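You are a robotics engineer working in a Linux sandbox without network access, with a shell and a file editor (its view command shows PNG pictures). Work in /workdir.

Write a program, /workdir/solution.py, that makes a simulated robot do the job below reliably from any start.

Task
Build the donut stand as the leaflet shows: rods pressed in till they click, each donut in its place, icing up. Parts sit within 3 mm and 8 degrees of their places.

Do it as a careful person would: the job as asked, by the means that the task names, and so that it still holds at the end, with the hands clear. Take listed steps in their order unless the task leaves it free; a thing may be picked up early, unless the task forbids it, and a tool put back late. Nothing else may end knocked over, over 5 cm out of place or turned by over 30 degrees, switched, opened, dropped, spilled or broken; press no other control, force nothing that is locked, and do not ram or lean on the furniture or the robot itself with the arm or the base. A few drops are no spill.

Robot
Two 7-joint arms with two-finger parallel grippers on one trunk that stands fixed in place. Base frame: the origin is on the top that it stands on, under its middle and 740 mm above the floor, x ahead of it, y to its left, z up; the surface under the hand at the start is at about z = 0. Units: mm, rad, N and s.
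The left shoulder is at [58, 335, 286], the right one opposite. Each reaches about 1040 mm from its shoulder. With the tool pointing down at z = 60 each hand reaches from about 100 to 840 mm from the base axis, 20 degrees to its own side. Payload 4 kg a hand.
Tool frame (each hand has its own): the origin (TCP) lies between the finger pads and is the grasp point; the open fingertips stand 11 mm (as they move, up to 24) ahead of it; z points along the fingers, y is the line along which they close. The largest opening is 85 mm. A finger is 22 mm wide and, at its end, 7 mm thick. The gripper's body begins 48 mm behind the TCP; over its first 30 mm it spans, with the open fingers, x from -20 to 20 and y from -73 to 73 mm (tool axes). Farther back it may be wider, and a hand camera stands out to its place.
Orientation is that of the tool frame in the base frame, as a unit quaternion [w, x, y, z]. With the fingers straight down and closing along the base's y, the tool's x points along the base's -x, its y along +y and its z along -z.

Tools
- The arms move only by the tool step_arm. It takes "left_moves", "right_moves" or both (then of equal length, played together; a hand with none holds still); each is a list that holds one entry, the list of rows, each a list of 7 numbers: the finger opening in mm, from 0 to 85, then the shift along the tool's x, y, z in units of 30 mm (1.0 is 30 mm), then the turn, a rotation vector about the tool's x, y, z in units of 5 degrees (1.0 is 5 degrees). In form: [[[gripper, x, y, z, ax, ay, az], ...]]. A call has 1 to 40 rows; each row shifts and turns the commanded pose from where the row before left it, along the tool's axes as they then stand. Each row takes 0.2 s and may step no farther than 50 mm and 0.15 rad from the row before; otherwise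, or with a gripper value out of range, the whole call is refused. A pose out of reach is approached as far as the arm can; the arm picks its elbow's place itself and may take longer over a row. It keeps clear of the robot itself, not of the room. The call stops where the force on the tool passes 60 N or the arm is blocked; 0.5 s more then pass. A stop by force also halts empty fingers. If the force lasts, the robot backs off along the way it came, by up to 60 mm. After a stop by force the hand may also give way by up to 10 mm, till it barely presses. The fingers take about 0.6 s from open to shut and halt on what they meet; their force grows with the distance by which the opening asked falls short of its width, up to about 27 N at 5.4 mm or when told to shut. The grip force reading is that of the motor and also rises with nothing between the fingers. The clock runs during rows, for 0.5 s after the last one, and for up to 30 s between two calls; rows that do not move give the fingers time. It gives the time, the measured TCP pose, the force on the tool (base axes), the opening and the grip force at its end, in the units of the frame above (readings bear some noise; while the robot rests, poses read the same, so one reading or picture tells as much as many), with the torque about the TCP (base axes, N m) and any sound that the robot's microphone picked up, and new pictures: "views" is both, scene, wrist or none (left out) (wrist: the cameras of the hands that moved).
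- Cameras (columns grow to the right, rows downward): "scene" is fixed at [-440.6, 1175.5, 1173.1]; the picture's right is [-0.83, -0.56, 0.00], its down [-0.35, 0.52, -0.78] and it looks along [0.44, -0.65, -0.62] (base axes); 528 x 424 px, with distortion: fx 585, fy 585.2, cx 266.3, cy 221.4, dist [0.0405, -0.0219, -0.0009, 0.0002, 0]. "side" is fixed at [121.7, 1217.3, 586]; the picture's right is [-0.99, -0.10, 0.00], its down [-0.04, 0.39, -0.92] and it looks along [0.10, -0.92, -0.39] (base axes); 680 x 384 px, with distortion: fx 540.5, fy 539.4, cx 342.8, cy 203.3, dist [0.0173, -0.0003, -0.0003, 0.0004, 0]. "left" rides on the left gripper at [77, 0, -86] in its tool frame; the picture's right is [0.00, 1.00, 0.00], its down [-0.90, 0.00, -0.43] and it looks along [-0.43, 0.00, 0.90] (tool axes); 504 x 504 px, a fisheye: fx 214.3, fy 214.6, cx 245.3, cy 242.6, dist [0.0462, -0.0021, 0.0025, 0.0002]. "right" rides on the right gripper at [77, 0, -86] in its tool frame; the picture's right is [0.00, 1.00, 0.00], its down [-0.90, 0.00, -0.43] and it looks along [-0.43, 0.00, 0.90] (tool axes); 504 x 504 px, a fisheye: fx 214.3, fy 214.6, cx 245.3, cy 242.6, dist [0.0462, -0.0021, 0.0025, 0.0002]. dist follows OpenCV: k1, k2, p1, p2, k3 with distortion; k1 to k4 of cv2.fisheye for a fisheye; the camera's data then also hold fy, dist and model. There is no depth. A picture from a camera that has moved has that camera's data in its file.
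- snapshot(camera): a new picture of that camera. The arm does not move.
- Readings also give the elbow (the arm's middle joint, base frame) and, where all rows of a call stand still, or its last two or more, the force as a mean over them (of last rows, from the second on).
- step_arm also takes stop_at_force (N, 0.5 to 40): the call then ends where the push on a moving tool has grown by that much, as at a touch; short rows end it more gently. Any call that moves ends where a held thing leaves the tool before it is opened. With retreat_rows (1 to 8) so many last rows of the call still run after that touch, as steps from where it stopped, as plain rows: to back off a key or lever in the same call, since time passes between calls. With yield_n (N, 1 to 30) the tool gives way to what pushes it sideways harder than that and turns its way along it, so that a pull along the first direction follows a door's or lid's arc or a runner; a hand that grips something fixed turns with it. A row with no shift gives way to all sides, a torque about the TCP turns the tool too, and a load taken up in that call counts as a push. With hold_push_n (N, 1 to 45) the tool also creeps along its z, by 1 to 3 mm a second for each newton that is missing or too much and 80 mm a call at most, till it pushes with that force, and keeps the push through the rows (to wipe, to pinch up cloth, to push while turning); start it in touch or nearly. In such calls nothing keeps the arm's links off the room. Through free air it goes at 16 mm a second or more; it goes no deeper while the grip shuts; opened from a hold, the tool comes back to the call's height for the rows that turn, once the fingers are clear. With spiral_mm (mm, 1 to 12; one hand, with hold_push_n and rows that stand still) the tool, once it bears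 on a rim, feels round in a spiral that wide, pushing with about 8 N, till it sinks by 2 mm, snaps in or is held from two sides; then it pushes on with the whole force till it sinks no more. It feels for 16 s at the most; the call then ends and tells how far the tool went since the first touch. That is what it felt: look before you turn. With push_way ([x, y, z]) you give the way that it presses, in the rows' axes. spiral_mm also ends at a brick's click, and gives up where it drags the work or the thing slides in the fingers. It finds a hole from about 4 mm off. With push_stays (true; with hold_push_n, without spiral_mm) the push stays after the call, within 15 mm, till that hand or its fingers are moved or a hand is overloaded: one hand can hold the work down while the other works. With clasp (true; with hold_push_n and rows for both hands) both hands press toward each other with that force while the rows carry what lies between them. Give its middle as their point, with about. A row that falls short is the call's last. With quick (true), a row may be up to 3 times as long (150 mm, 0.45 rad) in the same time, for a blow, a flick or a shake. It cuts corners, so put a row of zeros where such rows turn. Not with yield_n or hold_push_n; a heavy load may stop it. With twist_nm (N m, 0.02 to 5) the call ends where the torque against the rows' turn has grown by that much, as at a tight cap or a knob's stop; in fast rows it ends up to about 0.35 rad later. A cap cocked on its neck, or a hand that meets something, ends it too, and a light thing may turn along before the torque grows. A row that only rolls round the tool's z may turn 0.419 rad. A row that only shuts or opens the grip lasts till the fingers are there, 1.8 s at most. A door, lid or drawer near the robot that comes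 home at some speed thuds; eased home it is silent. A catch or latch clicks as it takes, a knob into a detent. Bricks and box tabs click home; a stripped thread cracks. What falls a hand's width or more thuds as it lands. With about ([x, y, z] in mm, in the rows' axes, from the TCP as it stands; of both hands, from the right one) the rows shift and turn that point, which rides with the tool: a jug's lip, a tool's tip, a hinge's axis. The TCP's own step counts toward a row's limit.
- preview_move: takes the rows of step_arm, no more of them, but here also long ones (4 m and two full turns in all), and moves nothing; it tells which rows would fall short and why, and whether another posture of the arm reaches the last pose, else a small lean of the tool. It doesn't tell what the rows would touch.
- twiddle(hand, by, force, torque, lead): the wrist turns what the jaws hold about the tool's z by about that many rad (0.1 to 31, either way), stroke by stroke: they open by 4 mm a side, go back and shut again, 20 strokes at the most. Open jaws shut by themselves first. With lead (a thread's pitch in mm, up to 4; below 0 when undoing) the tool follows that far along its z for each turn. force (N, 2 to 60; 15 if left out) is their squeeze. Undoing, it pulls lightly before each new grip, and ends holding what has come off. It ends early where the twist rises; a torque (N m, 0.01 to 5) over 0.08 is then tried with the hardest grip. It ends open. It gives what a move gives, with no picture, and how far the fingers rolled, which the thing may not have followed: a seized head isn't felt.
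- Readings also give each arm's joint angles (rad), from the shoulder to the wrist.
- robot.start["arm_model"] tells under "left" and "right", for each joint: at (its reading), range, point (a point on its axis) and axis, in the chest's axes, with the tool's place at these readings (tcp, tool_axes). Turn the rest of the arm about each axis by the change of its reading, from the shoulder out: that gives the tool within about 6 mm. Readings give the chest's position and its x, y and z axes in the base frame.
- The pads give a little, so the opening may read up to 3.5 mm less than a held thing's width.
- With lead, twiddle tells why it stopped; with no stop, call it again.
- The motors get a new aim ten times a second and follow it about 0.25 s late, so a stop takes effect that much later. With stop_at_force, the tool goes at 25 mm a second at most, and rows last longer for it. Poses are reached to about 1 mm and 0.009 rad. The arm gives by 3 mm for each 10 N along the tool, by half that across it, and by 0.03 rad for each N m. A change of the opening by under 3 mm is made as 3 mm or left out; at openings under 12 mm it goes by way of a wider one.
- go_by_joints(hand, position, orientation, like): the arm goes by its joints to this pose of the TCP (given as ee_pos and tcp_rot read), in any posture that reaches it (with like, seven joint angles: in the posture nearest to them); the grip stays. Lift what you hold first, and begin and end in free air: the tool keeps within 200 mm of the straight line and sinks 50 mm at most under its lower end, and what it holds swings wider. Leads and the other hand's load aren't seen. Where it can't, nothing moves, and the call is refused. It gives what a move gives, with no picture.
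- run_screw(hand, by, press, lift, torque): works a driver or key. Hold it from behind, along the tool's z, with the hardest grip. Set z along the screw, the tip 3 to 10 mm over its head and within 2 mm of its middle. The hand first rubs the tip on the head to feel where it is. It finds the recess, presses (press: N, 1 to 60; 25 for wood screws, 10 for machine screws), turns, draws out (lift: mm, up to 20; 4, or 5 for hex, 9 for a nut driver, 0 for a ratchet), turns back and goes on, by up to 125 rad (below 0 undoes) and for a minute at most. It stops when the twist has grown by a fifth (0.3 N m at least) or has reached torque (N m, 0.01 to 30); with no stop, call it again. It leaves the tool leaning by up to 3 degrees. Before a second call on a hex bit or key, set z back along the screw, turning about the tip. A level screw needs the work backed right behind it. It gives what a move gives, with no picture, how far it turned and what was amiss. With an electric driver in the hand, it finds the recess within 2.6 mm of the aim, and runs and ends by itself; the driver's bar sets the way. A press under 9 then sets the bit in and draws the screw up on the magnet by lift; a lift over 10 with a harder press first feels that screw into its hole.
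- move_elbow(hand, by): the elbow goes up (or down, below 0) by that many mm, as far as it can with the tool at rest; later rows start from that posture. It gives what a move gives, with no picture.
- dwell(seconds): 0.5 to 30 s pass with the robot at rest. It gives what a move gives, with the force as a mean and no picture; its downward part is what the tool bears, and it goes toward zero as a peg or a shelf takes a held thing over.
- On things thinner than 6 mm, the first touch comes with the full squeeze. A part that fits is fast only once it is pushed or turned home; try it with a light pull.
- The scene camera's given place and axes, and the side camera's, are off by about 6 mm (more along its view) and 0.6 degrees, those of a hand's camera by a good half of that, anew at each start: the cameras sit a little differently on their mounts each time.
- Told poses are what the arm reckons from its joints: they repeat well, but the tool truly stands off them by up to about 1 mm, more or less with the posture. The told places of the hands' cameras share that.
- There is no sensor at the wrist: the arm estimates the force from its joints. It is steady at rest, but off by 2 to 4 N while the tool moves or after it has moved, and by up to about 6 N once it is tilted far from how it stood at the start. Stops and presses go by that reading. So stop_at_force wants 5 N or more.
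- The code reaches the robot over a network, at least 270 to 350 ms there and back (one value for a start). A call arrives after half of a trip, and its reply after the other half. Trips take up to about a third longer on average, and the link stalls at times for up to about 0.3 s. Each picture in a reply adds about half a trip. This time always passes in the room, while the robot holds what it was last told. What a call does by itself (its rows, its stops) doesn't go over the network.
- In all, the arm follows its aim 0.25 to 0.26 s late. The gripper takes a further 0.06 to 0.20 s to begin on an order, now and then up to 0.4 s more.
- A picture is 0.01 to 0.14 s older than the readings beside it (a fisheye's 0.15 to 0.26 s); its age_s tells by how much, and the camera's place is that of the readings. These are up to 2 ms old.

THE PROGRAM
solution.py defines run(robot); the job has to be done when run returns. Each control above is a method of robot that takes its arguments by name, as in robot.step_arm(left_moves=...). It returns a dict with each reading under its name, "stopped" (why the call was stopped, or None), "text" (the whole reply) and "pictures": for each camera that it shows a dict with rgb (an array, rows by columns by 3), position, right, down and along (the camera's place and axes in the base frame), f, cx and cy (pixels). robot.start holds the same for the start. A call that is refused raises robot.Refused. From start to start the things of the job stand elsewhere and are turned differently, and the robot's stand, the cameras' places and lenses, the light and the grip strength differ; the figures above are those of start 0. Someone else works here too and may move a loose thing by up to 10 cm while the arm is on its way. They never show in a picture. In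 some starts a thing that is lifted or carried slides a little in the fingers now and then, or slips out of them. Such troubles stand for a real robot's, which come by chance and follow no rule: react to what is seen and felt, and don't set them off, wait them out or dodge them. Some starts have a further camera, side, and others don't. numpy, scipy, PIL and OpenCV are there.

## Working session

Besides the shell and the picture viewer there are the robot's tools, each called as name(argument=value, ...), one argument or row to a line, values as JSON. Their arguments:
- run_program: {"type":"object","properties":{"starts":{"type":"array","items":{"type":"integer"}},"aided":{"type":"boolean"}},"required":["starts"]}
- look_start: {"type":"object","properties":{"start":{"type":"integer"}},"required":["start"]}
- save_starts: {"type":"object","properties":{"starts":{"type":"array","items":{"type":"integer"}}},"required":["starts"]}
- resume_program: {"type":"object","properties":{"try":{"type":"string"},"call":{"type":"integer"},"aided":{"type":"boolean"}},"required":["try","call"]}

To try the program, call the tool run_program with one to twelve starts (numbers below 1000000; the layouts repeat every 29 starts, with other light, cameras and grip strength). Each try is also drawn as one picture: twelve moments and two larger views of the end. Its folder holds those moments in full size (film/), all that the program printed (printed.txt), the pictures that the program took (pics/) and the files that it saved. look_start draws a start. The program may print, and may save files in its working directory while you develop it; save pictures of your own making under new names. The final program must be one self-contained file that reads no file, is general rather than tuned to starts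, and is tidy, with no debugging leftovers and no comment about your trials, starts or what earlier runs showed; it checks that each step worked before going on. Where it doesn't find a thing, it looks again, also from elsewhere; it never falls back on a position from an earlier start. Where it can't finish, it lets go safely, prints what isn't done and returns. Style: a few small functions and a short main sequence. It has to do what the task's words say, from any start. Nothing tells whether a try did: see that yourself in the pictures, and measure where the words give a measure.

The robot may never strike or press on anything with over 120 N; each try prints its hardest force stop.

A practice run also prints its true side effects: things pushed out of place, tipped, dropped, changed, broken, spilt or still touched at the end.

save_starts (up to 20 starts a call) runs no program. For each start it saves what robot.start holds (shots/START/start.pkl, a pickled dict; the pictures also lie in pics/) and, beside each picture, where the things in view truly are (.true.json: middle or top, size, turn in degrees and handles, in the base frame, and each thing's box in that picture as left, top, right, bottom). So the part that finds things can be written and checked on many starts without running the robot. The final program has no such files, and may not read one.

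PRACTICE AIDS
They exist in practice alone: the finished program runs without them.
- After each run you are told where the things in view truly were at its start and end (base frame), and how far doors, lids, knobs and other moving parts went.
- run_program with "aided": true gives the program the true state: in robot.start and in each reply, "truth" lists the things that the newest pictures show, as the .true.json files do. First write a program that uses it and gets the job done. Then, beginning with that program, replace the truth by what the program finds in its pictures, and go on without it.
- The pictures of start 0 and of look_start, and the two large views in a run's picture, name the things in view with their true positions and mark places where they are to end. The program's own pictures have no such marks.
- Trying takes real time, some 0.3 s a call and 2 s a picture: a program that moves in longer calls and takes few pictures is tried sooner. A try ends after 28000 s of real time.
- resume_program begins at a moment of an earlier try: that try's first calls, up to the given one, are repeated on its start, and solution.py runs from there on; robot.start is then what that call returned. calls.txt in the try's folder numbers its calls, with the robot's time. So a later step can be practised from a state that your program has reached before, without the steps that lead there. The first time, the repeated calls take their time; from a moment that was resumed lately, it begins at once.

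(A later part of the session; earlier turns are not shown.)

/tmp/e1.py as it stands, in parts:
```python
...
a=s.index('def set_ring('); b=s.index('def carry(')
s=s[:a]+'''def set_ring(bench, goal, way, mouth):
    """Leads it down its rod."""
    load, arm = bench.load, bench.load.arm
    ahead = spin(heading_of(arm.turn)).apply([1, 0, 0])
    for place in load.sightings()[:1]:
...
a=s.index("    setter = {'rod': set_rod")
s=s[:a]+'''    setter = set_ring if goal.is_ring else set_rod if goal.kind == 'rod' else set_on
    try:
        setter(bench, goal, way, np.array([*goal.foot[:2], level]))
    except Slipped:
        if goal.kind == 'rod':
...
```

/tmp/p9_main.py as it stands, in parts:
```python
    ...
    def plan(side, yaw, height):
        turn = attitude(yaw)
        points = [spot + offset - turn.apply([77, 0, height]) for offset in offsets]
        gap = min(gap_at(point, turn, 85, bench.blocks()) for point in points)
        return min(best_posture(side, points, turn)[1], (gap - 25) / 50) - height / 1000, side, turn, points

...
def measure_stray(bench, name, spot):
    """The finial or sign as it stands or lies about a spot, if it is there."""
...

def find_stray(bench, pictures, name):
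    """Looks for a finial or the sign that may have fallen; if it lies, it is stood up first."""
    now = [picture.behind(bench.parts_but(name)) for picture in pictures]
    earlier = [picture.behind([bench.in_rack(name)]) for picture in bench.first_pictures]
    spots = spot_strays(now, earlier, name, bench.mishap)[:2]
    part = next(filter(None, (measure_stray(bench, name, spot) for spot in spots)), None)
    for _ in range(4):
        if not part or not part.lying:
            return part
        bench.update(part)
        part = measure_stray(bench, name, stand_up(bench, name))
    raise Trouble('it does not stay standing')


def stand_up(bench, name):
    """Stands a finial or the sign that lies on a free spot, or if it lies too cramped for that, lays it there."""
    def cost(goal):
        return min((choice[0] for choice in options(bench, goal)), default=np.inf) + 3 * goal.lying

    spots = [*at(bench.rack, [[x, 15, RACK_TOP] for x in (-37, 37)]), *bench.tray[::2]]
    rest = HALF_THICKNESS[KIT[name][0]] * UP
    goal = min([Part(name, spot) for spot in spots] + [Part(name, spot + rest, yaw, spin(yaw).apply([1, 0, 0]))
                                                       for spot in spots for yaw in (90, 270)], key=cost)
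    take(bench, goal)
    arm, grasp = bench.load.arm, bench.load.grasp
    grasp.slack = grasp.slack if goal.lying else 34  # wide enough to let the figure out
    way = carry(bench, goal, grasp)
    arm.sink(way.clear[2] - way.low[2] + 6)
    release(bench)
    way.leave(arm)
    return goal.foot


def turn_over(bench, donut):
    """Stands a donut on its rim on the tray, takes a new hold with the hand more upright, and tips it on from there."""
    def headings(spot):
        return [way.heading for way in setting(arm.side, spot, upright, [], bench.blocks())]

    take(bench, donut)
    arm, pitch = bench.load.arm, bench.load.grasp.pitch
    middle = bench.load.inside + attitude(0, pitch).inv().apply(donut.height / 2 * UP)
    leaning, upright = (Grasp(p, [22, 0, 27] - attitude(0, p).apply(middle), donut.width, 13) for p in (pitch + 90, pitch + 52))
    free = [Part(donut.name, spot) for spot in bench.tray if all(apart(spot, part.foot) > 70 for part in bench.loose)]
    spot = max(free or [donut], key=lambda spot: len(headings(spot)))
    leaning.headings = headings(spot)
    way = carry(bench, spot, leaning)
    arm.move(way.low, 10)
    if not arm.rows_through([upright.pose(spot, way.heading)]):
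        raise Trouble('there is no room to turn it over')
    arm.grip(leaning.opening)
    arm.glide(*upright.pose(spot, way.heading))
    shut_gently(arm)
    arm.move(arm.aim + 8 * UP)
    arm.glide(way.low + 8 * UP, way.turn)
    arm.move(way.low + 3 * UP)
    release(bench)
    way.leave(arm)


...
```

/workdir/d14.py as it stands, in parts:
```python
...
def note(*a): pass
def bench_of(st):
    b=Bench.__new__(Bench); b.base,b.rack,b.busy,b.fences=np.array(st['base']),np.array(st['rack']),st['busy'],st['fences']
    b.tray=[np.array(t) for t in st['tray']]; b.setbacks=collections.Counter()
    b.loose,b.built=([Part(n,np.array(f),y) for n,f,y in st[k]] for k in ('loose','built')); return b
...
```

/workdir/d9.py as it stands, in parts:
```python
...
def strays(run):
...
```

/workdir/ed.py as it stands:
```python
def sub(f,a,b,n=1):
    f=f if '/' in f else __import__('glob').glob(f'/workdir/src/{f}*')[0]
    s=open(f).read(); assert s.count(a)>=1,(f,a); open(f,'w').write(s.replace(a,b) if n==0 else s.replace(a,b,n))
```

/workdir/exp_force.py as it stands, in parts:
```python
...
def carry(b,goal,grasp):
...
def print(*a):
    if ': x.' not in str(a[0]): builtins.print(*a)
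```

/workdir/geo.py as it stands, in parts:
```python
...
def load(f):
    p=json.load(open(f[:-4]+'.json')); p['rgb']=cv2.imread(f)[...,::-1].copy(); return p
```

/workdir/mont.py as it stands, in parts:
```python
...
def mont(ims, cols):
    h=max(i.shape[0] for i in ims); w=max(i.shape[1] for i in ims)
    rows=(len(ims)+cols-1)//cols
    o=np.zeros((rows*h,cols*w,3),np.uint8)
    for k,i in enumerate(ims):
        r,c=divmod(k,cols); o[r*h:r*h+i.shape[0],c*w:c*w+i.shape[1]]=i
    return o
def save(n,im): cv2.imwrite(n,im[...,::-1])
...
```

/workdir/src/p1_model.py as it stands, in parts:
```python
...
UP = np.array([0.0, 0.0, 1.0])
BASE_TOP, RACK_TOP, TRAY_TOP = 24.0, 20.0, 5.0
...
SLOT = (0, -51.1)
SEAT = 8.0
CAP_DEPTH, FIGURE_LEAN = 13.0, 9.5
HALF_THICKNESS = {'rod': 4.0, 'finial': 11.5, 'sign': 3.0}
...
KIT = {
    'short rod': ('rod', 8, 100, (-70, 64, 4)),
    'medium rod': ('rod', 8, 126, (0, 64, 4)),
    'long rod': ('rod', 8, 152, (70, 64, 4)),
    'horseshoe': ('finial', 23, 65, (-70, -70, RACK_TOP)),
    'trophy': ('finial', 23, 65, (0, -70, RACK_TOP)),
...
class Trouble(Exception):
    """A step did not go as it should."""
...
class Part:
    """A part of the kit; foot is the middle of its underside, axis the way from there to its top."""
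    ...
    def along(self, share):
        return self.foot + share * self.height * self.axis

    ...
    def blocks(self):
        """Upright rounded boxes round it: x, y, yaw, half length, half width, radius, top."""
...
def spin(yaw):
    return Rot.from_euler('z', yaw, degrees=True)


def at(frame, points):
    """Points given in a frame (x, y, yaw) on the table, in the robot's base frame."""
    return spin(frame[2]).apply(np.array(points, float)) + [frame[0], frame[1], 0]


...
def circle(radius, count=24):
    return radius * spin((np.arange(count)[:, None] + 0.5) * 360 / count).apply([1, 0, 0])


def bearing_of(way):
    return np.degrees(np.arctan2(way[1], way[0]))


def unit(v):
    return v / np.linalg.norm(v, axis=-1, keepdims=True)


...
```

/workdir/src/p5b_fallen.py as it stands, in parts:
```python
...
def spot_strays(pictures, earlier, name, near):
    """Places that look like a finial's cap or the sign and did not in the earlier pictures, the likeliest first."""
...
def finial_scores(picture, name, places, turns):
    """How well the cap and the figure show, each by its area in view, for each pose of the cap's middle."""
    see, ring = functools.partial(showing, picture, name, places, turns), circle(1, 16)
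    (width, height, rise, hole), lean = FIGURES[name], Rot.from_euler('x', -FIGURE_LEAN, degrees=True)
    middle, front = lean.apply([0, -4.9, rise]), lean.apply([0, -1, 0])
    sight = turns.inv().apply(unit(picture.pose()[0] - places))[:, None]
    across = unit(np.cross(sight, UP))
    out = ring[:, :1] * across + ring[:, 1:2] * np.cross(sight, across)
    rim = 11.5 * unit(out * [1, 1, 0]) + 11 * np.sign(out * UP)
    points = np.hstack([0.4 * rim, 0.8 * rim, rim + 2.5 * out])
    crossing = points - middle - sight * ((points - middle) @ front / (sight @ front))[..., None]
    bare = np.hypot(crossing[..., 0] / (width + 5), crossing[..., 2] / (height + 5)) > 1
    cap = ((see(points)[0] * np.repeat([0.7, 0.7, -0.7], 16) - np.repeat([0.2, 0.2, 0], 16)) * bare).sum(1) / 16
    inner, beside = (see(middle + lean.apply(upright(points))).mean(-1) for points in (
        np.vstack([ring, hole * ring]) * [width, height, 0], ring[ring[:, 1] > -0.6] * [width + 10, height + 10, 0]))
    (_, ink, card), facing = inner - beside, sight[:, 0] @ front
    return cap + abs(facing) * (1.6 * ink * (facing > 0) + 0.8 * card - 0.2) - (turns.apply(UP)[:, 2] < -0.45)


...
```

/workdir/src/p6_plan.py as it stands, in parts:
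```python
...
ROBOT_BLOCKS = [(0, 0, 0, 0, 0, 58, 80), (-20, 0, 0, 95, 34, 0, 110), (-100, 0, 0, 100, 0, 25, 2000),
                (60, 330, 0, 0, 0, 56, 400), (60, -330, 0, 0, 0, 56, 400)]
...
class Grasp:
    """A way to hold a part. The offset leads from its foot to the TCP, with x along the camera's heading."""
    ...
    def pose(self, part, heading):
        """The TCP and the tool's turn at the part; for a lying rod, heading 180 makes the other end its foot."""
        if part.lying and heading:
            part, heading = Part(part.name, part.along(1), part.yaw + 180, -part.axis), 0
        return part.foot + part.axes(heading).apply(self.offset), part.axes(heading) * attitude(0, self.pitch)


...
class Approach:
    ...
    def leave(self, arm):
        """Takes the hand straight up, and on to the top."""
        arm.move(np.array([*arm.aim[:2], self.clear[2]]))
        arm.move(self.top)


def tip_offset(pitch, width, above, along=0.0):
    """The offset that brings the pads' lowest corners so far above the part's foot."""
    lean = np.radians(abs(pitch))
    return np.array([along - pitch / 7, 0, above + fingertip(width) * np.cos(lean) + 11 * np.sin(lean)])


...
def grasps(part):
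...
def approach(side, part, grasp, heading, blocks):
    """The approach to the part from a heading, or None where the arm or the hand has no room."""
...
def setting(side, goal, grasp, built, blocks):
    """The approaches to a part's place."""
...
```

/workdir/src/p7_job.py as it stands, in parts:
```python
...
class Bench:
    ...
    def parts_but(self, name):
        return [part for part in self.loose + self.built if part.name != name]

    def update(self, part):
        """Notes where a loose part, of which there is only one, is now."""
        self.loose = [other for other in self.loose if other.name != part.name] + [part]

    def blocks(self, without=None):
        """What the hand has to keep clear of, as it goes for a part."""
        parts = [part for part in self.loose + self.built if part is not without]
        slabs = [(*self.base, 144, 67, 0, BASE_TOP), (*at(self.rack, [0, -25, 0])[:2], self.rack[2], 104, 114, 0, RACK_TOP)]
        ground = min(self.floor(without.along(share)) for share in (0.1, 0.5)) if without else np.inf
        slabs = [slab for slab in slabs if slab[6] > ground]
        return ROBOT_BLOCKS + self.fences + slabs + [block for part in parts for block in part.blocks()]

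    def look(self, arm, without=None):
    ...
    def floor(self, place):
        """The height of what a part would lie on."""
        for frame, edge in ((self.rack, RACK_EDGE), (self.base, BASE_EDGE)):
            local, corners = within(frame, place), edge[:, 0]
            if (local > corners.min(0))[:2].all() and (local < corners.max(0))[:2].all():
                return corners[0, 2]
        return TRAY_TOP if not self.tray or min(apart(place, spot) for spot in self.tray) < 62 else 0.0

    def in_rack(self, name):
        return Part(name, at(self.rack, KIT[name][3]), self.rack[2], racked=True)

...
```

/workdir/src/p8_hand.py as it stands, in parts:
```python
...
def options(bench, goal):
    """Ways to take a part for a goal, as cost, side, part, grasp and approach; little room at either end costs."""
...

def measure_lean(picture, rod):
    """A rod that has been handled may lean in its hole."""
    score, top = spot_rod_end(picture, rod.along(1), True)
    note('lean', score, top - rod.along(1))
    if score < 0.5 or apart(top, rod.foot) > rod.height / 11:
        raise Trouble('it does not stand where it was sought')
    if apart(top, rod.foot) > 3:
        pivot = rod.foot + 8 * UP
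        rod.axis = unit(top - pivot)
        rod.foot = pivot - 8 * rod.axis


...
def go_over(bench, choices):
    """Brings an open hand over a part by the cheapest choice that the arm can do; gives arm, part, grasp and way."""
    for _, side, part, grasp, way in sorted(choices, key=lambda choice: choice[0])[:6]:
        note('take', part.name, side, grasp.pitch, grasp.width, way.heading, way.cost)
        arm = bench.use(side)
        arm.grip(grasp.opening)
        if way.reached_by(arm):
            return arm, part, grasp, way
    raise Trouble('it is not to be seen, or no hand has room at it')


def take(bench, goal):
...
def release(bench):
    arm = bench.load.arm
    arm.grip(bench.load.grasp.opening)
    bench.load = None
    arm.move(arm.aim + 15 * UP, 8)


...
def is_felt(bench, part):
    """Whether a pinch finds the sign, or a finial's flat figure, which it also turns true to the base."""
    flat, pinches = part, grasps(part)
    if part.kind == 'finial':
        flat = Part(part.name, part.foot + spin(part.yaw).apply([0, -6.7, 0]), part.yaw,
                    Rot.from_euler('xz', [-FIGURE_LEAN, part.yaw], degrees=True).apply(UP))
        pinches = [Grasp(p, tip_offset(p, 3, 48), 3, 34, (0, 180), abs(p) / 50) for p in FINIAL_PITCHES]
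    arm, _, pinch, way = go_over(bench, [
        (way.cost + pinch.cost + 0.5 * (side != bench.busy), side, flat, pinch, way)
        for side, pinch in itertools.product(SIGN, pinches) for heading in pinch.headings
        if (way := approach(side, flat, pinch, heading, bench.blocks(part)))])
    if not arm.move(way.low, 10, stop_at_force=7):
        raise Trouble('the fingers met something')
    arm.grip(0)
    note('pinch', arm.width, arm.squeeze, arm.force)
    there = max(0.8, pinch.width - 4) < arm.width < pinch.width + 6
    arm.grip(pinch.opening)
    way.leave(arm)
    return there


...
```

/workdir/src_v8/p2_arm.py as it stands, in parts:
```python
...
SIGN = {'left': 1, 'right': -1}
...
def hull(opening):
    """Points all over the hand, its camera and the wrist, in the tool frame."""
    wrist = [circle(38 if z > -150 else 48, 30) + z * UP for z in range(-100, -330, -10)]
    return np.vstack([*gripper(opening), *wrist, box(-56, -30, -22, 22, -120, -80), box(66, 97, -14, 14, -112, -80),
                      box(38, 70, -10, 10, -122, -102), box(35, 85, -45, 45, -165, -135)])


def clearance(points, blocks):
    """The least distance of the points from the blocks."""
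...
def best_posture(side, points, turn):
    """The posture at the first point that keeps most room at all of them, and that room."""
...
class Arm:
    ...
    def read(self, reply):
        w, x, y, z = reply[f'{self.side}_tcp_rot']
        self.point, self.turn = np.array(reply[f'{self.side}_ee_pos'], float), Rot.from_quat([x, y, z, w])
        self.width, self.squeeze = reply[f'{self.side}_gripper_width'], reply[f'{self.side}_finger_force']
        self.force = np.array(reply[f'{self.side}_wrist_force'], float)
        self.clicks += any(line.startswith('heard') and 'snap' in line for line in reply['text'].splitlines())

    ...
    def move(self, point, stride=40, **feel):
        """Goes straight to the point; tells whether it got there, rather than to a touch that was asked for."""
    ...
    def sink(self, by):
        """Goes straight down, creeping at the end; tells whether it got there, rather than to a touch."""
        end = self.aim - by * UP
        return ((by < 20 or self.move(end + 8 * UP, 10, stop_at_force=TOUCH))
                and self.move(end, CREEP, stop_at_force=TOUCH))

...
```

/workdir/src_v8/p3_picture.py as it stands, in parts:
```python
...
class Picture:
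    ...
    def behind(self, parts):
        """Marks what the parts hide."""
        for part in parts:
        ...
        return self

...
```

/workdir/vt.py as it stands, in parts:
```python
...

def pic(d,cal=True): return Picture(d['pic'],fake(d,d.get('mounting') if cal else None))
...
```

```bash
cd /workdir && for s in 113 114; do echo "== $s"; grep "TROUBLE\|stray\|FORCED\| take \(rose\|sign\)\| grip " runs/049_start$s/log.txt | awk '/FORCED/{f=1} f' | grep -v "TROUBLE x\|forced drop\|horses\|trophy" | sed -E 's/ t[0-9]+//; s/it is not to be seen, or no hand has room at it/NOROOM/' | cut -c1-100 | tail -$([ $s = 113 ] && echo 12 || echo 26); done; cat > d16.py <<'E'
from d14 import *
from d9 import strays,pic,mont,Image
import re
ims=[]
for s,n in ((110,1064),(111,653),(111,745),(111,833),(112,1100),(113,1017),(114,0),(114,-1)):
    L=[l for l in open(f'runs/049_start{s}/log.txt') if ' stray ' in l]; l=[l for l in L if l.startswith(f'#{n} ')][0] if n>0 else L[n]; name=l.split()[3]
    mid,ax=(np.array(x.split(),float) for x in re.findall(r'\[(.*?)\]',l)); ax=unit(ax)
    S=pickle.load(open(f'runs/049_start{s}/states.pkl','rb')); b=bench_of(S[15][1])
    if name!='rose': b.loose=[q for q in b.loose if q.name in {'horseshoe':('trophy','sign'),'trophy':('sign',),'sign':()}[name]]
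    part=Part(name,mid-(18.5 if name=='sign' else 11)*ax,bearing_of(ax),ax); b.update(part); print(s,name,mid,ax.round(2))
    for g in grasps(part):
        low,turn=g.pose(part,0); P=low+turn.apply(hull(g.opening)); B=b.blocks(part); cl=[clearance(P,[k]) for k in B]; j=int(np.argmin(cl))
        print('   ',g.pitch,'gap',round(cl[j]),np.round(B[j]).astype(int).tolist(),'room',[float(round(best_posture(q,[low],turn)[1],2)) for q in SIGN],'other',[round(clearance(P,[(85,-480*SIGN[q],0,10,150,75,2000)])) for q in SIGN]) if g.pitch in (45,70,90,125) else 0
    ds=[x[3] for x in strays(f'049_start{s}') if x[1]==l.split()[0]][0]
    _,rgb,_=pic(ds[0]).plan(np.array([*mid[:2],15]),110,0.85); ims.append((255*(np.clip(rgb,0,255)/255)**0.7).astype(np.uint8)[::-1])
Image.fromarray(mont(ims,4)).save('v/a.png')
E
python3 d16.py
```

```text
== 113
#1017 stray sign 0.54 [266.89 -51.41 9.50] [0.46 0.87 0.18] -30.92
#1017 take sign right 90 72 0 1.42
#1030 grip 0.00 26.80 [0.16 0.02 8.02]
#1031 TROUBLE the fingers missed it
#1053 stray sign 0.48 [291.14 -63.11 13.24] [0.40 0.90 0.17] 150.93
#1053 take sign right 90 72 0 1.52
#1066 grip 0.00 26.60 [0.24 -0.80 4.27]
#1067 TROUBLE the fingers missed it
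#1089 stray sign 0.49 [289.28 -62.10 15.05] [0.40 0.90 0.18] -29.73
#1089 take sign right 90 72 0 1.53
#1102 grip 0.00 27.00 [0.65 -0.21 2.48]
#1103 TROUBLE the fingers missed it
== 114
#659 FORCED [324.00 -46.90 252.30]
#679 stray rose 0.75 [332.32 -13.63 35.68] [-0.50 -0.80 -0.34] -31.16
#679 take rose left 55 23 0 0.87
#692 grip 0.00 27.10 [-2.20 -2.50 1.00]
#693 TROUBLE the fingers missed it
#716 stray rose 0.55 [337.53 -0.80 34.85] [-0.49 -0.85 -0.19] -30.09
#716 TROUBLE NOROOM
#737 stray rose 0.54 [337.40 -0.30 34.18] [-0.47 -0.87 -0.15] -27.43
#737 TROUBLE NOROOM
#755 grip 22.70 33.60 [-0.20 -0.20 -0.64]
#761 FORCED [229.70 -179.10 252.20]
#796 grip 23.20 33.70 [0.50 0.10 0.60]
#855 grip 22.40 33.80 [-0.48 -0.32 0.22]
#904 grip 22.70 34.40 [0.02 -0.06 -0.24]
#910 FORCED [233.50 -187.20 278.00]
#951 grip 22.70 33.90 [-0.20 -0.10 -0.20]
#987 grip 22.70 33.60 [-0.35 -0.09 -0.44]
#1014 take sign left 20 6 0 0.80
#1027 grip 5.90 32.60 [0.24 -0.31 -0.00]
#1033 FORCED [223.90 -86.80 328.70]
#1053 stray sign 0.49 [223.91 14.12 27.58] [1.00 -0.07 -0.01] 85.87
#1053 TROUBLE NOROOM
#1074 stray sign 0.47 [223.78 12.66 31.58] [0.99 -0.10 -0.03] -95.78
#1074 TROUBLE NOROOM
#1094 stray sign 0.46 [223.10 12.94 29.80] [1.00 -0.08 -0.04] -94.51
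#1094 TROUBLE NOROOM
110 trophy [ 237.05 -225.16   33.  ] [-0.42 -0.91  0.02]
    45 gap 0 [218, -219, 257, 36, 3, 0, 41] room [-0.67, -1.43] other [-75, 100]
    70 gap 0 [218, -219, 257, 36, 3, 0, 41] room [0.41, -1.28] other [-25, 100]
    90 gap 0 [218, -219, 257, 36, 3, 0, 41] room [0.45, -0.31] other [44, 100]
    125 gap 0 [218, -219, 257, 36, 3, 0, 41] room [0.41, 0.45] other [81, 100]
111 rose [199.73 -98.7   12.73] [0.36 0.93 0.1 ]
    45 gap -25 [234, 30, 0, 0, 0, 27, 132] room [-0.06, 0.13] other [100, 100]
    70 gap -6 [163, -32, 0, 0, 0, 27, 80] room [0.32, 0.36] other [100, 100]
    90 gap 0 [224, 42, 221, 144, 67, 0, 24] room [0.41, -0.09] other [69, 100]
    125 gap -33 [60, -330, 0, 0, 0, 56, 400] room [0.44, -2.17] other [-75, 100]
111 horseshoe [ 242.38 -120.62   11.4 ] [ 0.97  0.23 -0.11]
    45 gap 0 [286, -241, 270, 104, 114, 0, 20] room [0.41, 0.19] other [100, 100]
    70 gap 0 [286, -241, 270, 104, 114, 0, 20] room [0.45, 0.41] other [100, 100]
    90 gap 0 [286, -241, 270, 104, 114, 0, 20] room [0.39, 0.17] other [100, 100]
    125 gap 0 [286, -241, 270, 104, 114, 0, 20] room [0.45, -0.89] other [49, 100]
111 trophy [ 210.06 -213.77   32.56] [ 0.05 -0.99 -0.11]
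    45 gap 0 [191, -242, 270, 36, 3, 0, 41] room [-1.54, -0.32] other [-13, 100]
    70 gap 0 [191, -242, 270, 36, 3, 0, 41] room [-0.02, -1.03] other [-2, 100]
    90 gap 0 [191, -242, 270, 36, 3, 0, 41] room [0.18, -0.78] other [19, 100]
    125 gap 0 [191, -242, 270, 36, 3, 0, 41] room [0.22, 0.38] other [62, 100]
112 sign [266.09   3.26  15.72] [-0.43 -0.89 -0.16]
    45 gap 0 [350, 36, 103, 144, 67, 0, 24] room [0.33, -1.13] other [6, 100]
    70 gap 0 [350, 36, 103, 144, 67, 0, 24] room [0.41, -0.07] other [100, 100]
    90 gap 0 [350, 36, 103, 144, 67, 0, 24] room [0.33, 0.15] other [100, 100]
    125 gap -20 [335, 32, 0, 0, 0, 27, 132] room [0.41, 0.45] other [100, 100]
113 sign [266.89 -51.41   9.5 ] [0.46 0.87 0.18]
    45 gap -25 [327, -3, 0, 0, 0, 27, 106] room [0.12, 0.1] other [100, 100]
    70 gap -11 [327, -3, 0, 0, 0, 27, 106] room [0.36, 0.38] other [100, 100]
    90 gap 7 [327, -3, 0, 0, 0, 27, 106] room [0.42, 0.14] other [100, 100]
    125 gap 2 [313, -277, 255, 104, 114, 0, 20] room [0.45, -1.37] other [-11, 100]
114 rose [332.32 -13.63  35.68] [-0.5  -0.8  -0.34]
    45 gap 0 [232, -198, 274, 21, 7, 0, 85] room [0.38, -0.96] other [-7, 100]
    70 gap 7 [376, 16, 0, 0, 0, 28, 35] room [0.41, -0.41] other [70, 100]
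    90 gap 6 [286, 47, 0, 0, 0, 27, 80] room [0.45, 0.17] other [100, 100]
    125 gap -19 [286, 47, 0, 0, 0, 27, 132] room [0.41, 0.45] other [100, 100]
114 sign [223.1   12.94  29.8 ] [ 1.   -0.08 -0.04]
    45 gap -24 [286, 47, 0, 0, 0, 27, 132] room [0.36, 0.41] other [100, 100]
    70 gap -21 [286, 47, 0, 0, 0, 27, 132] room [0.41, 0.4] other [100, 100]
    90 gap -11 [196, 78, 0, 0, 0, 27, 106] room [0.27, 0.29] other [100, 100]
    125 gap -26 [196, 78, 0, 0, 0, 27, 106] room [0.37, 0.35] other [100, 100]
```

View /workdir/v/a.png

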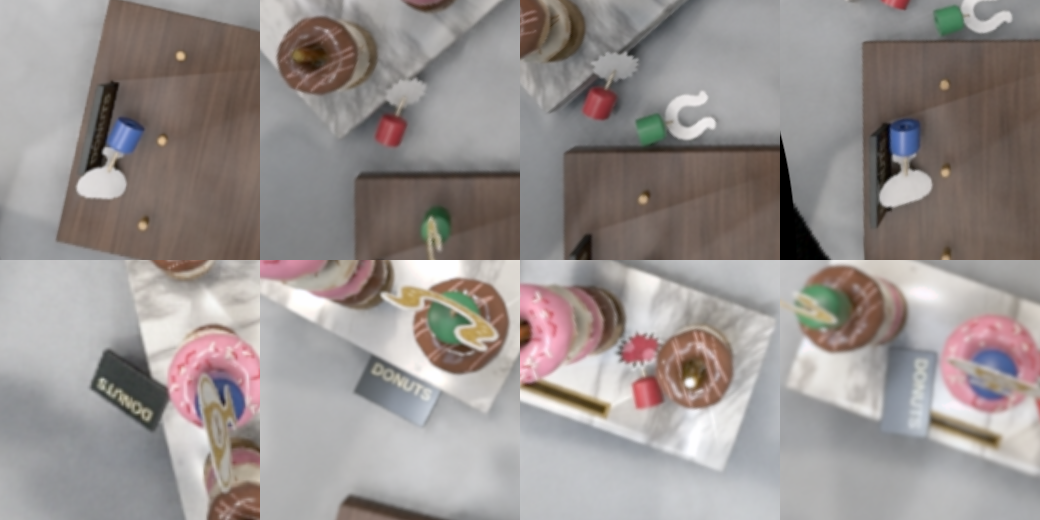

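```bash
cd /workdir && python3 - <<'E'
import glob,collections,re
N=collections.Counter(); ev=[]
for f in sorted(glob.glob('runs/0[2-4]*/log.txt')):
    r=int(f[5:8])
    if r<28 or r in (39,47): continue
    step=None; tg=0; last=''
    for l in open(f):
        if ' STEP ' in l: step=l.split()[4]
        if re.match(r'#\d+ t\d+ grip ',l): N[step]+=1; tg=float(l.split()[1][1:]); ng=int(l.split()[0][1:])
        if 'left the tool' in l or ('TROUBLE' in l and 'slipped' in l): ev.append((f[5:-8],step,l.split()[0],round(float(l.split()[1][1:])-tg),'T' if 'TROUBLE' in l else l.split()[3]+' z'+l.split()[7],'thud' in l))
print(N,sum(N.values()))
for e in ev: print(*e)
E
```

```text
Counter({'strawberry': 117, 'chocolate': 110, 'disc': 98, 'vanilla': 94, 'rose': 49, 'long': 45, 'medium': 37, 'horseshoe': 36, 'short': 33, 'trophy': 32, 'sign': 30}) 681
028_start11 strawberry #282 58 step z32.4 False
028_start11 strawberry #419 53 step z33.6 False
028_start11 strawberry #421 1 step z51.6 False
028_start11 strawberry #425 7 T False
028_start11 chocolate #483 1 step z36.8 False
028_start11 vanilla #546 63 step z33.5 False
028_start11 vanilla #548 1 step z46.1 False
028_start11 vanilla #561 23 step z120.8 False
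028_start13 chocolate #318 54 step z32.9 False
028_start13 chocolate #324 8 T False
028_start13 chocolate #369 132 step z32.6 False
028_start13 vanilla #405 71 step z32.8 False
028_start13 vanilla #437 47 step z32.4 False
028_start13 strawberry #469 46 step z32.8 False
028_start13 strawberry #485 24 step z169.1 False
028_start13 chocolate #505 61 step z33.3 False
028_start13 chocolate #521 22 step z117.1 False
028_start13 chocolate #541 59 step z33.1 False
028_start13 chocolate #554 21 step z138.8 False
028_start13 chocolate #586 92 step z28.5 False
030_start0 strawberry #296 61 step z30.9 False
030_start0 chocolate #332 65 step z31.3 False
030_start0 vanilla #368 61 step z30.6 False
030_start0 strawberry #591 56 step z30.5 False
030_start12 long #118 11 go_b z356.1 True
030_start12 long #118 11 T False
030_start19 vanilla #551 55 step z30.8 False
030_start8 medium #84 10 step z302.2 True
030_start8 medium #84 10 T False
036_start12 long #151 14 go_b z300.1 True
036_start12 long #151 14 T False
038_start12 disc #225 2 step z69.8 False
038_start12 disc #226 3 T False
038_start12 chocolate #349 51 step z30.9 False
038_start12 vanilla #427 1 step z36.5 False
038_start12 chocolate #542 72 step z31.7 False
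038_start12 vanilla #584 2 step z55.7 False
038_start20 strawberry #302 6 go_b z245.6 False
038_start20 strawberry #618 3 step z82.6 False
038_start20 strawberry #632 23 T False
038_start22 strawberry #484 51 step z30.7 False
038_start23 chocolate #329 70 step z31.3 False
038_start23 vanilla #366 76 step z31.5 False
038_start23 vanilla #407 2 step z56.2 False
038_start23 vanilla #421 21 T False
038_start23 chocolate #520 66 step z30.6 False
038_start23 chocolate #561 60 step z31.5 False
038_start23 strawberry #642 5 step z246.2 True
038_start23 strawberry #646 10 T False
038_start24 chocolate #519 2 step z56.2 False
038_start24 chocolate #529 14 T False
038_start25 chocolate #315 54 step z30.6 False
038_start25 strawberry #423 58 step z30.2 False
038_start25 chocolate #497 61 step z30.9 False
038_start26 chocolate #354 31 step z130.4 False
038_start26 chocolate #539 35 step z122.2 False
038_start27 vanilla #409 48 step z30.7 False
041_start1 strawberry #89 20 step z38.2 False
041_start1 chocolate #145 20 step z33.1 False
041_start1 chocolate #199 20 step z38.9 False
041_start2 strawberry #86 23 step z35.9 False
041_start2 chocolate #141 22 step z35.7 False
042_start1 strawberry #88 17 go_b z283.4 True
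042_start1 strawberry #92 22 T False
042_start1 chocolate #115 11 go_b z319.5 False
042_start1 chocolate #165 18 step z131.0 False
043_start1 strawberry #98 27 step z39.2 False
043_start2 strawberry #139 35 step z42.4 False
044_start1 chocolate #152 18 step z29.6 False
044_start3 strawberry #88 15 step z38.8 False
044_start3 strawberry #145 30 step z42.1 False
045_start1 strawberry #124 83 step z30.0 False
045_start1 chocolate #159 51 step z30.4 False
045_start2 chocolate #173 102 step z30.9 False
045_start3 chocolate #232 6 go_b z244.5 False
046_start100 chocolate #504 48 step z29.4 False
046_start101 strawberry #283 52 step z31.4 False
046_start101 chocolate #319 53 step z30.0 False
046_start101 strawberry #428 61 step z29.7 False
046_start101 chocolate #464 54 step z29.4 False
046_start101 chocolate #469 1 step z35.4 False
046_start101 chocolate #503 75 step z31.7 False
046_start102 strawberry #335 78 step z31.0 False
046_start102 chocolate #422 59 step z31.2 False
046_start102 vanilla #459 65 step z30.5 False
046_start102 vanilla #495 55 step z29.9 False
046_start102 strawberry #701 22 step z140.2 False
046_start102 trophy #798 4 step z137.6 False
046_start102 trophy #798 4 T False
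046_start103 strawberry #294 4 step z218.2 False
046_start103 chocolate #324 61 step z30.1 False
046_start103 chocolate #505 61 step z30.7 False
046_start104 strawberry #432 66 step z30.7 False
046_start104 chocolate #468 49 step z30.5 False
046_start105 strawberry #290 60 step z30.3 False
046_start105 strawberry #436 47 step z29.7 False
046_start105 strawberry #586 49 step z30.2 False
046_start23 chocolate #333 65 step z31.3 False
046_start23 chocolate #483 67 step z30.8 False
046_start23 chocolate #521 65 step z32.3 False
046_start26 chocolate #345 98 step z30.6 False
046_start8 disc #229 2 step z69.8 False
046_start8 disc #230 3 T False
046_start8 strawberry #318 52 step z31.0 False
046_start8 vanilla #394 64 step z31.6 False
046_start8 vanilla #433 67 step z29.6 False
046_start8 strawberry #474 62 step z30.2 False
046_start8 strawberry #628 57 step z29.9 False
048_start106 strawberry #338 3 step z90.8 False
048_start106 strawberry #352 23 T False
048_start107 vanilla #395 66 step z29.6 False
048_start109 strawberry #440 68 step z30.4 False
048_start109 chocolate #517 73 step z30.4 False
049_start110 chocolate #546 61 step z31.1 False
049_start110 chocolate #551 71 step z31.4 False
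049_start111 chocolate #323 52 step z31.1 False
049_start111 vanilla #552 63 step z31.2 False
049_start112 vanilla #367 53 step z30.8 False
049_start112 strawberry #446 59 step z29.8 False
049_start113 chocolate #332 49 step z30.8 False
049_start113 chocolate #485 66 step z29.8 False
049_start114 strawberry #306 50 step z30.5 False
049_start114 chocolate #344 69 step z30.7 False
049_start114 vanilla #424 50 step z29.3 False
049_start114 vanilla #575 50 step z30.3 False
```

```bash
cd /workdir && cat > /tmp/e1.py <<'E'
from ed import sub
sub('p5b','''    return cap + abs(facing) * (1.6 * ink * (facing > 0) + 0.8 * card - 0.2) - (turns.apply(UP)[:, 2] < -0.45)''',
'''    stance = np.interp(turns.apply(UP)[:, 2], [-0.7, -0.4, 0.8, 0.95], [-1, 0, 0, 0.1])  # it can't stand on its figure
    return cap + abs(facing) * (1.6 * ink * (facing > 0) + 0.8 * card - 0.2) + stance''')
sub('p1',"SEAT = 8.0\n","PEGS = [(x, y, RACK_TOP) for step, y in ((75, 0), (70, -70)) for x in (-step, 0, step)]\nSEAT = 8.0\n")
sub('p7','''        slabs = [slab for slab in slabs if slab[6] > ground]
        return ROBOT_BLOCKS + self.fences + slabs +''','''        slabs = [slab for slab in slabs if slab[6] > ground]
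        pegs = [(x, y, 0, 0, 0, 3, z + 10) for x, y, z in at(self.rack, PEGS)] if without and without.lying else []
        return ROBOT_BLOCKS + self.fences + slabs + pegs +''')
sub('p8','''    arm, _, pinch, way = go_over(bench, [
        (way.cost + pinch.cost + 0.5 * (side != bench.busy), side, flat, pinch, way)
        for side, pinch in itertools.product(SIGN, pinches) for heading in pinch.headings
        if (way := approach(side, flat, pinch, heading, bench.blocks(part)))])
''','''    arm, _, pinch, way = go_over(bench, ways_to(bench, flat, pinches, bench.blocks(part)))
''')
sub('p8','''def measure_lean(''','''def ways_to(bench, part, holds, blocks):
    """Ways to get the fingers to a part that is to stay where it is, in the form of options."""
    return [(way.cost + hold.cost + 0.5 * (side != bench.busy), side, part, hold, way)
            for side, hold in itertools.product(SIGN, holds) for heading in hold.headings
            if (way := approach(side, part, hold, heading, blocks))]


def measure_lean(''')
s=open('src/p9_main.py').read()
a=s.index('def find_stray('); b=s.index('def turn_over(')
s=s[:a]+'''def find_stray(bench, pictures, name):
    """Looks for a finial or the sign that may have fallen; if it lies, it is stood up first."""
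    now = [picture.behind(bench.parts_but(name)) for picture in pictures]
    earlier = [picture.behind([bench.in_rack(name)]) for picture in bench.first_pictures]
    spots = spot_strays(now, earlier, name, bench.mishap)[:2]
    part = next(filter(None, (measure_stray(bench, name, spot) for spot in spots)), None)
    for turn in range(5):
        if not part or not part.lying:
            return part
        bench.update(part)
        goal, is_stuck = resting_place(bench, name), turn == 0 and bench.setbacks[name] % 2 == 0
        part = shift(bench, goal) if goal and not is_stuck else drag_clear(bench, part)
        if part.lying or part.kind == 'finial':
            part = measure_stray(bench, name, part.along(0.2))
    raise Trouble('it does not stay standing')


def resting_place(bench, name):
    """Where a part that lies can be stood up, or failing that laid down with room round it; the tray hides the sign."""
    spots = [*at(bench.rack, [[x, 45, RACK_TOP] for x in (-37, 37)]), *(bench.tray[::2] if name != 'sign' else [])]
    laid = [Part(name, spot + HALF_THICKNESS[KIT[name][0]] * UP, yaw, spin(yaw).apply([1, 0, 0]))
            for spot in spots for yaw in (bench.rack[2], bench.rack[2] + 180)]
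    for goals in ([Part(name, spot) for spot in spots], laid):
        if costs := [(choice[0], k) for k, goal in enumerate(goals) for choice in options(bench, goal)]:
            return goals[min(costs)[1]]
    return None


def shift(bench, goal):
    """Takes a part that lies and sets it down as the goal; gives it as it should be now."""
    take(bench, goal)
    arm, grasp = bench.load.arm, bench.load.grasp
    grasp.slack = grasp.slack if goal.lying else 34  # wide enough to let a figure out
    way = carry(bench, goal, grasp)
    arm.sink(way.clear[2] - way.low[2] + 6)
    release(bench)
    way.leave(arm)
    return goal if goal.lying else Part(goal.name, goal.foot, way.heading + 90)


def drag_clear(bench, part):
    """Sets the shut fingertips on a part that lies too cramped to be taken, and draws it toward open ground."""
    blocks, body = bench.blocks(part), np.array([part.along(share) for share in (0, 0.5, 1)])
    pull = max(circle(45, 16), key=lambda pull: sum(min(40, clearance(body + s * pull, blocks)) for s in (0.3, 0.6, 1)))
    back = Part(part.name, part.along(0.17 if part.kind == 'finial' else 0.5) + HALF_THICKNESS[part.kind] * UP)
    tips = [Grasp(p, tip_offset(p, 0, 0), 0, 0, cost=abs(p) / 40) for p in (0, -15, 15, -30, 30)]
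    arm, *_, way = go_over(bench, ways_to(bench, back, tips, blocks))
    if not arm.sink(way.clear[2] - way.low[2] + 8):
        arm.move(arm.point - 2 * UP)
        note('drag', pull, arm.force, arm.point - way.low)
        arm.move(arm.aim + pull, 4, stop_at_force=12)
    way.leave(arm)
    return Part(part.name, part.foot + 0.7 * pull, part.yaw, part.axis)


'''+s[b:]
open('src/p9_main.py','w').write(s)
E
python3 /tmp/e1.py; ./seg.sh 049_start110 712 727 220; ./seg.sh 049_start110 864 872 250; grep -n "STEP 15" runs/049_start11[0-4]/log.txt | cut -c1-80
```

```text
#712 t1399  . step l 299.7 -55.7 116.4 F -0.3 -0.8 -2.3 w 22.90 41.30 
#713 t1400  . step l 299.6 -55.9 220.8 F -0.8 0.8 -3.1 w 22.90 40.40 
#713 t1400 set 80 0.89
#714 t1400 REFUSED go_by_joints it found no way there; nothing moved
#716 t1408  . step l 226.6 372.7 222.0 F 1.6 0.4 1.3 w 22.90 40.10 the left wrist leant on something, up to 64 N | hardest press of base, trunk or arm so far: 55 N | stops so far: 1 | stop 31: the arm was blocked (hand o
#717 t1413  . go_b l 420.2 280.4 380.3 F -0.8 0.4 -0.1 w 22.90 41.10 the left wrist leant on something, up to 10 N | hardest press of base, trunk or arm so far: 55 N | stops so far: 1
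#718 t1413 REFUSED go_by_joints it found no way there; nothing moved
#719 t1414  . go_b l 419.9 280.2 380.2 F -0.9 0.5 -0.3 w 22.90 40.70 hardest press of base, trunk or arm so far: 55 N | stops so far: 1
#721 t1421  . step l 237.8 426.8 243.4 F 0.8 -0.2 1.2 w 22.90 41.10 the left wrist leant on something, up to 69 N | hardest press of base, trunk or arm so far: 55 N | stops so far: 2 | stop 25: the arm was blocked
#722 t1425  . go_b l 420.2 280.0 380.3 F -0.3 -0.4 -1.6 w 22.90 40.80 the left wrist leant on something, up to 12 N | hardest press of base, trunk or arm so far: 55 N | stops so far: 2
#723 t1425 REFUSED go_by_joints it found no way there; nothing moved
#723 t1425 TROUBLE its place is out of reach
#724 t1426  . step l 420.2 280.0 380.3 F -0.3 -0.4 -1.5 w 22.90 40.40 hardest press of base, trunk or arm so far: 55 N | stops so far: 2
#724 t1426 TROUBLE again its place is out of reach
#725 t1441  . step l 419.3 280.5 57.3 F -0.7 -0.8 1.3 w 22.90 40.90 hardest press of base, trunk or arm so far: 55 N | stops so far: 2 | stop 33: force
#726 t1443  . step l 420.4 279.8 57.2 F -1.3 -0.5 0.9 w 57.60 0.10 hardest press of base, trunk or arm so far: 55 N | stops so far: 2
#727 t1444  . step l 419.9 279.8 73.1 F -0.6 -0.1 -0.3 w 57.60 0.10 hardest press of base, trunk or arm so far: 55 N | stops so far: 2
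#864 t1766  . step l 346.1 429.2 290.0 F 0.2 -0.5 -0.5 w 37.30 0.00 hardest press of base, trunk or arm so far: 55 N | stops so far: 2
#865 t1777  . go_b l 189.7 467.5 248.9 F 0.5 -1.0 1.2 w 37.30 0.10 hardest press of base, trunk or arm so far: 55 N | stops so far: 2
#867 t1779  . step l 189.4 467.4 114.2 F -0.1 0.8 1.1 w 37.30 0.00 hardest press of base, trunk or arm so far: 55 N | stops so far: 2
#868 t1780  . step l 190.0 467.8 104.4 F -0.2 1.0 2.0 w 37.30 0.00 hardest press of base, trunk or arm so far: 55 N | stops so far: 2
#869 t1781  . step l 190.0 467.8 104.5 F -0.3 1.0 2.1 w 37.30 0.20 hardest press of base, trunk or arm so far: 55 N | stops so far: 2
#870 t1782  . step l 189.3 467.2 89.5 F -0.7 -0.2 1.8 w 37.30 0.00 hardest press of base, trunk or arm so far: 55 N | stops so far: 2
#871 t1784  . step l 190.3 467.9 74.9 F -0.2 -0.3 0.7 w 37.30 0.10 hardest press of base, trunk or arm so far: 55 N | stops so far: 2
#872 t1786  . step l 192.0 468.1 49.3 F -1.0 -1.5 1.0 w 37.30 0.10 left hand out of reach, approached as far as the arm can: row 4 (row 4: joint 1 at its end (1 is at the shoulder); short by 8.0 mm and 0.017 rad) | hardest press of base, trunk or arm
#872 t1786 TROUBLE the left hand did not get to [189. 467.  34.] (out of reach)
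runs/049_start110/log.txt:830:#656 t1260 STEP 15 rose right
runs/049_start111/log.txt:779:#614 t1112 STEP 15 rose right
runs/049_start111/log.txt:892:#698 t1331 STEP 15 horseshoe left
runs/049_start111/log.txt:1015:#792 t1573 STEP 15 trophy middle
runs/049_start111/log.txt:1132:#880 t1809 STEP 15 sign slot
runs/049_start112/log.txt:792:#626 t1170 STEP 15 rose right
runs/049_start113/log.txt:796:#626 t1158 STEP 15 rose right
runs/049_start113/log.txt:933:#738 t1468 STEP 15 horseshoe left
runs/049_start114/log.txt:811:#641 t1182 STEP 15 rose right
runs/049_start114/log.txt:943:#742 t1433 STEP 15 horseshoe left
```

```bash
cd /workdir && cat > /tmp/e1.py <<'E'
from ed import sub
sub('p6','''    """How far the hand stays from the blocks and from the leaflet that leans at the back, behind free_to."""
    points = point + turn.apply(hull(opening))
''','''    """How far the hand stays from the blocks and from the leaflet that leans at the back, behind free_to."""
    points = point + turn.apply(hull(opening))
    if points[hull(opening)[:, 2] < -40, 2].min() < TRAY_TOP + 3:
        return 0
''')
sub('p7','''    def blocks(self, without=None):
        """What the hand has to keep clear of, as it goes for a part."""
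        parts = [part for part in self.loose + self.built if part is not without]
        slabs = [(*self.base, 144, 67, 0, BASE_TOP), (*at(self.rack, [0, -25, 0])[:2], self.rack[2], 104, 114, 0, RACK_TOP)]
        ground = min(self.floor(without.along(share)) for share in (0.1, 0.5)) if without else np.inf
        slabs = [slab for slab in slabs if slab[6] > ground]
''','''    def slabs(self):
        return [(*self.base, 144, 67, 0, BASE_TOP), (*at(self.rack, [0, -25, 0])[:2], self.rack[2], 104, 114, 0, RACK_TOP)]

    def blocks(self, without=None):
        """What the hand has to keep clear of as it goes for a part, leaving out that part and what it rests on."""
        parts = [part for part in self.loose + self.built if part is not without]
        ground = min(self.floor(without.along(share)) for share in (0.1, 0.5)) if without else 0
        slabs = [slab for slab in self.slabs() if slab[6] > ground]
''')
sub('p8',"settings = setting(side, goal, grasp, bench.built, bench.blocks(parts[0] if goal.home else None))","settings = setting(side, goal, grasp, bench.built, bench.blocks(parts[0] if goal.home else None) + bench.slabs())")
sub('p9',"spot + HALF_THICKNESS[KIT[name][0]] * UP, yaw","spot + (HALF_THICKNESS[KIT[name][0]] + 2) * UP, yaw")
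E
python3 /tmp/e1.py; grep -n "bench.blocks()" src/*.py | cut -c1-150; diff <(sed -n '/def blocks(self, without/,/def look/p' src_v7/p7_job.py) <(sed -n '/def blocks(self, without/,/def look/p' src/p7_job.py) | head -20; grep -n "def blocks" -A8 src_v6/p7_job.py
```

```text
src/p7_job.py:89:                    and min(gap_at(p, turn, 85, bench.blocks()) for p in (low, (low + high) / 2)) > 20):
src/p8_hand.py:268:    ways = setting(load.arm.side, goal, grasp, bench.built, bench.blocks())
src/p9_main.py:54:        gap = min(gap_at(point, turn, 85, bench.blocks()) for point in points)
src/p9_main.py:165:        return [way.heading for way in setting(arm.side, spot, upright, [], bench.blocks())]
2c2
<         """What the hand has to keep clear of, as it goes for a part."""
---
>         """What the hand has to keep clear of as it goes for a part, leaving out that part and what it rests on."""
4,6c4,7
<         slabs = [(*self.base, 144, 67, 0, BASE_TOP), (*at(self.rack, [0, -25, 0])[:2], self.rack[2], 104, 114, 0, RACK_TOP)]
<         slabs = [slab for slab in slabs if without and max(without.along(0.5)[2], self.floor(without.foot)) < slab[6]]
<         return ROBOT_BLOCKS + self.fences + slabs + [block for part in parts for block in part.blocks()]
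---
>         ground = min(self.floor(without.along(share)) for share in (0.1, 0.5)) if without else 0
>         slabs = [slab for slab in self.slabs() if slab[6] > ground]
>         pegs = [(x, y, 0, 0, 0, 3, z + 10) for x, y, z in at(self.rack, PEGS)] if without and without.lying else []
>         return ROBOT_BLOCKS + self.fences + slabs + pegs + [block for part in parts for block in part.blocks()]
20:    def blocks(self, without=None):
21-        """What the hand has to keep clear of, as it goes for a part."""
22-        parts = [part for part in self.loose + self.built if part is not without]
23-        slabs = [(*self.base, 144, 67, 0, BASE_TOP), (*at(self.rack, [0, -25, 0])[:2], self.rack[2], 104, 114, 0, RACK_TOP)]
24-        slabs = [slab for slab in slabs if without and max(without.along(0.5)[2], self.floor(without.foot)) < slab[6]]
25-        return ROBOT_BLOCKS + self.fences + slabs + [block for part in parts for block in part.blocks()]
26-
27-    def look(self, arm, without=None):
28-        """A picture in which what the parts hide is marked."""
```

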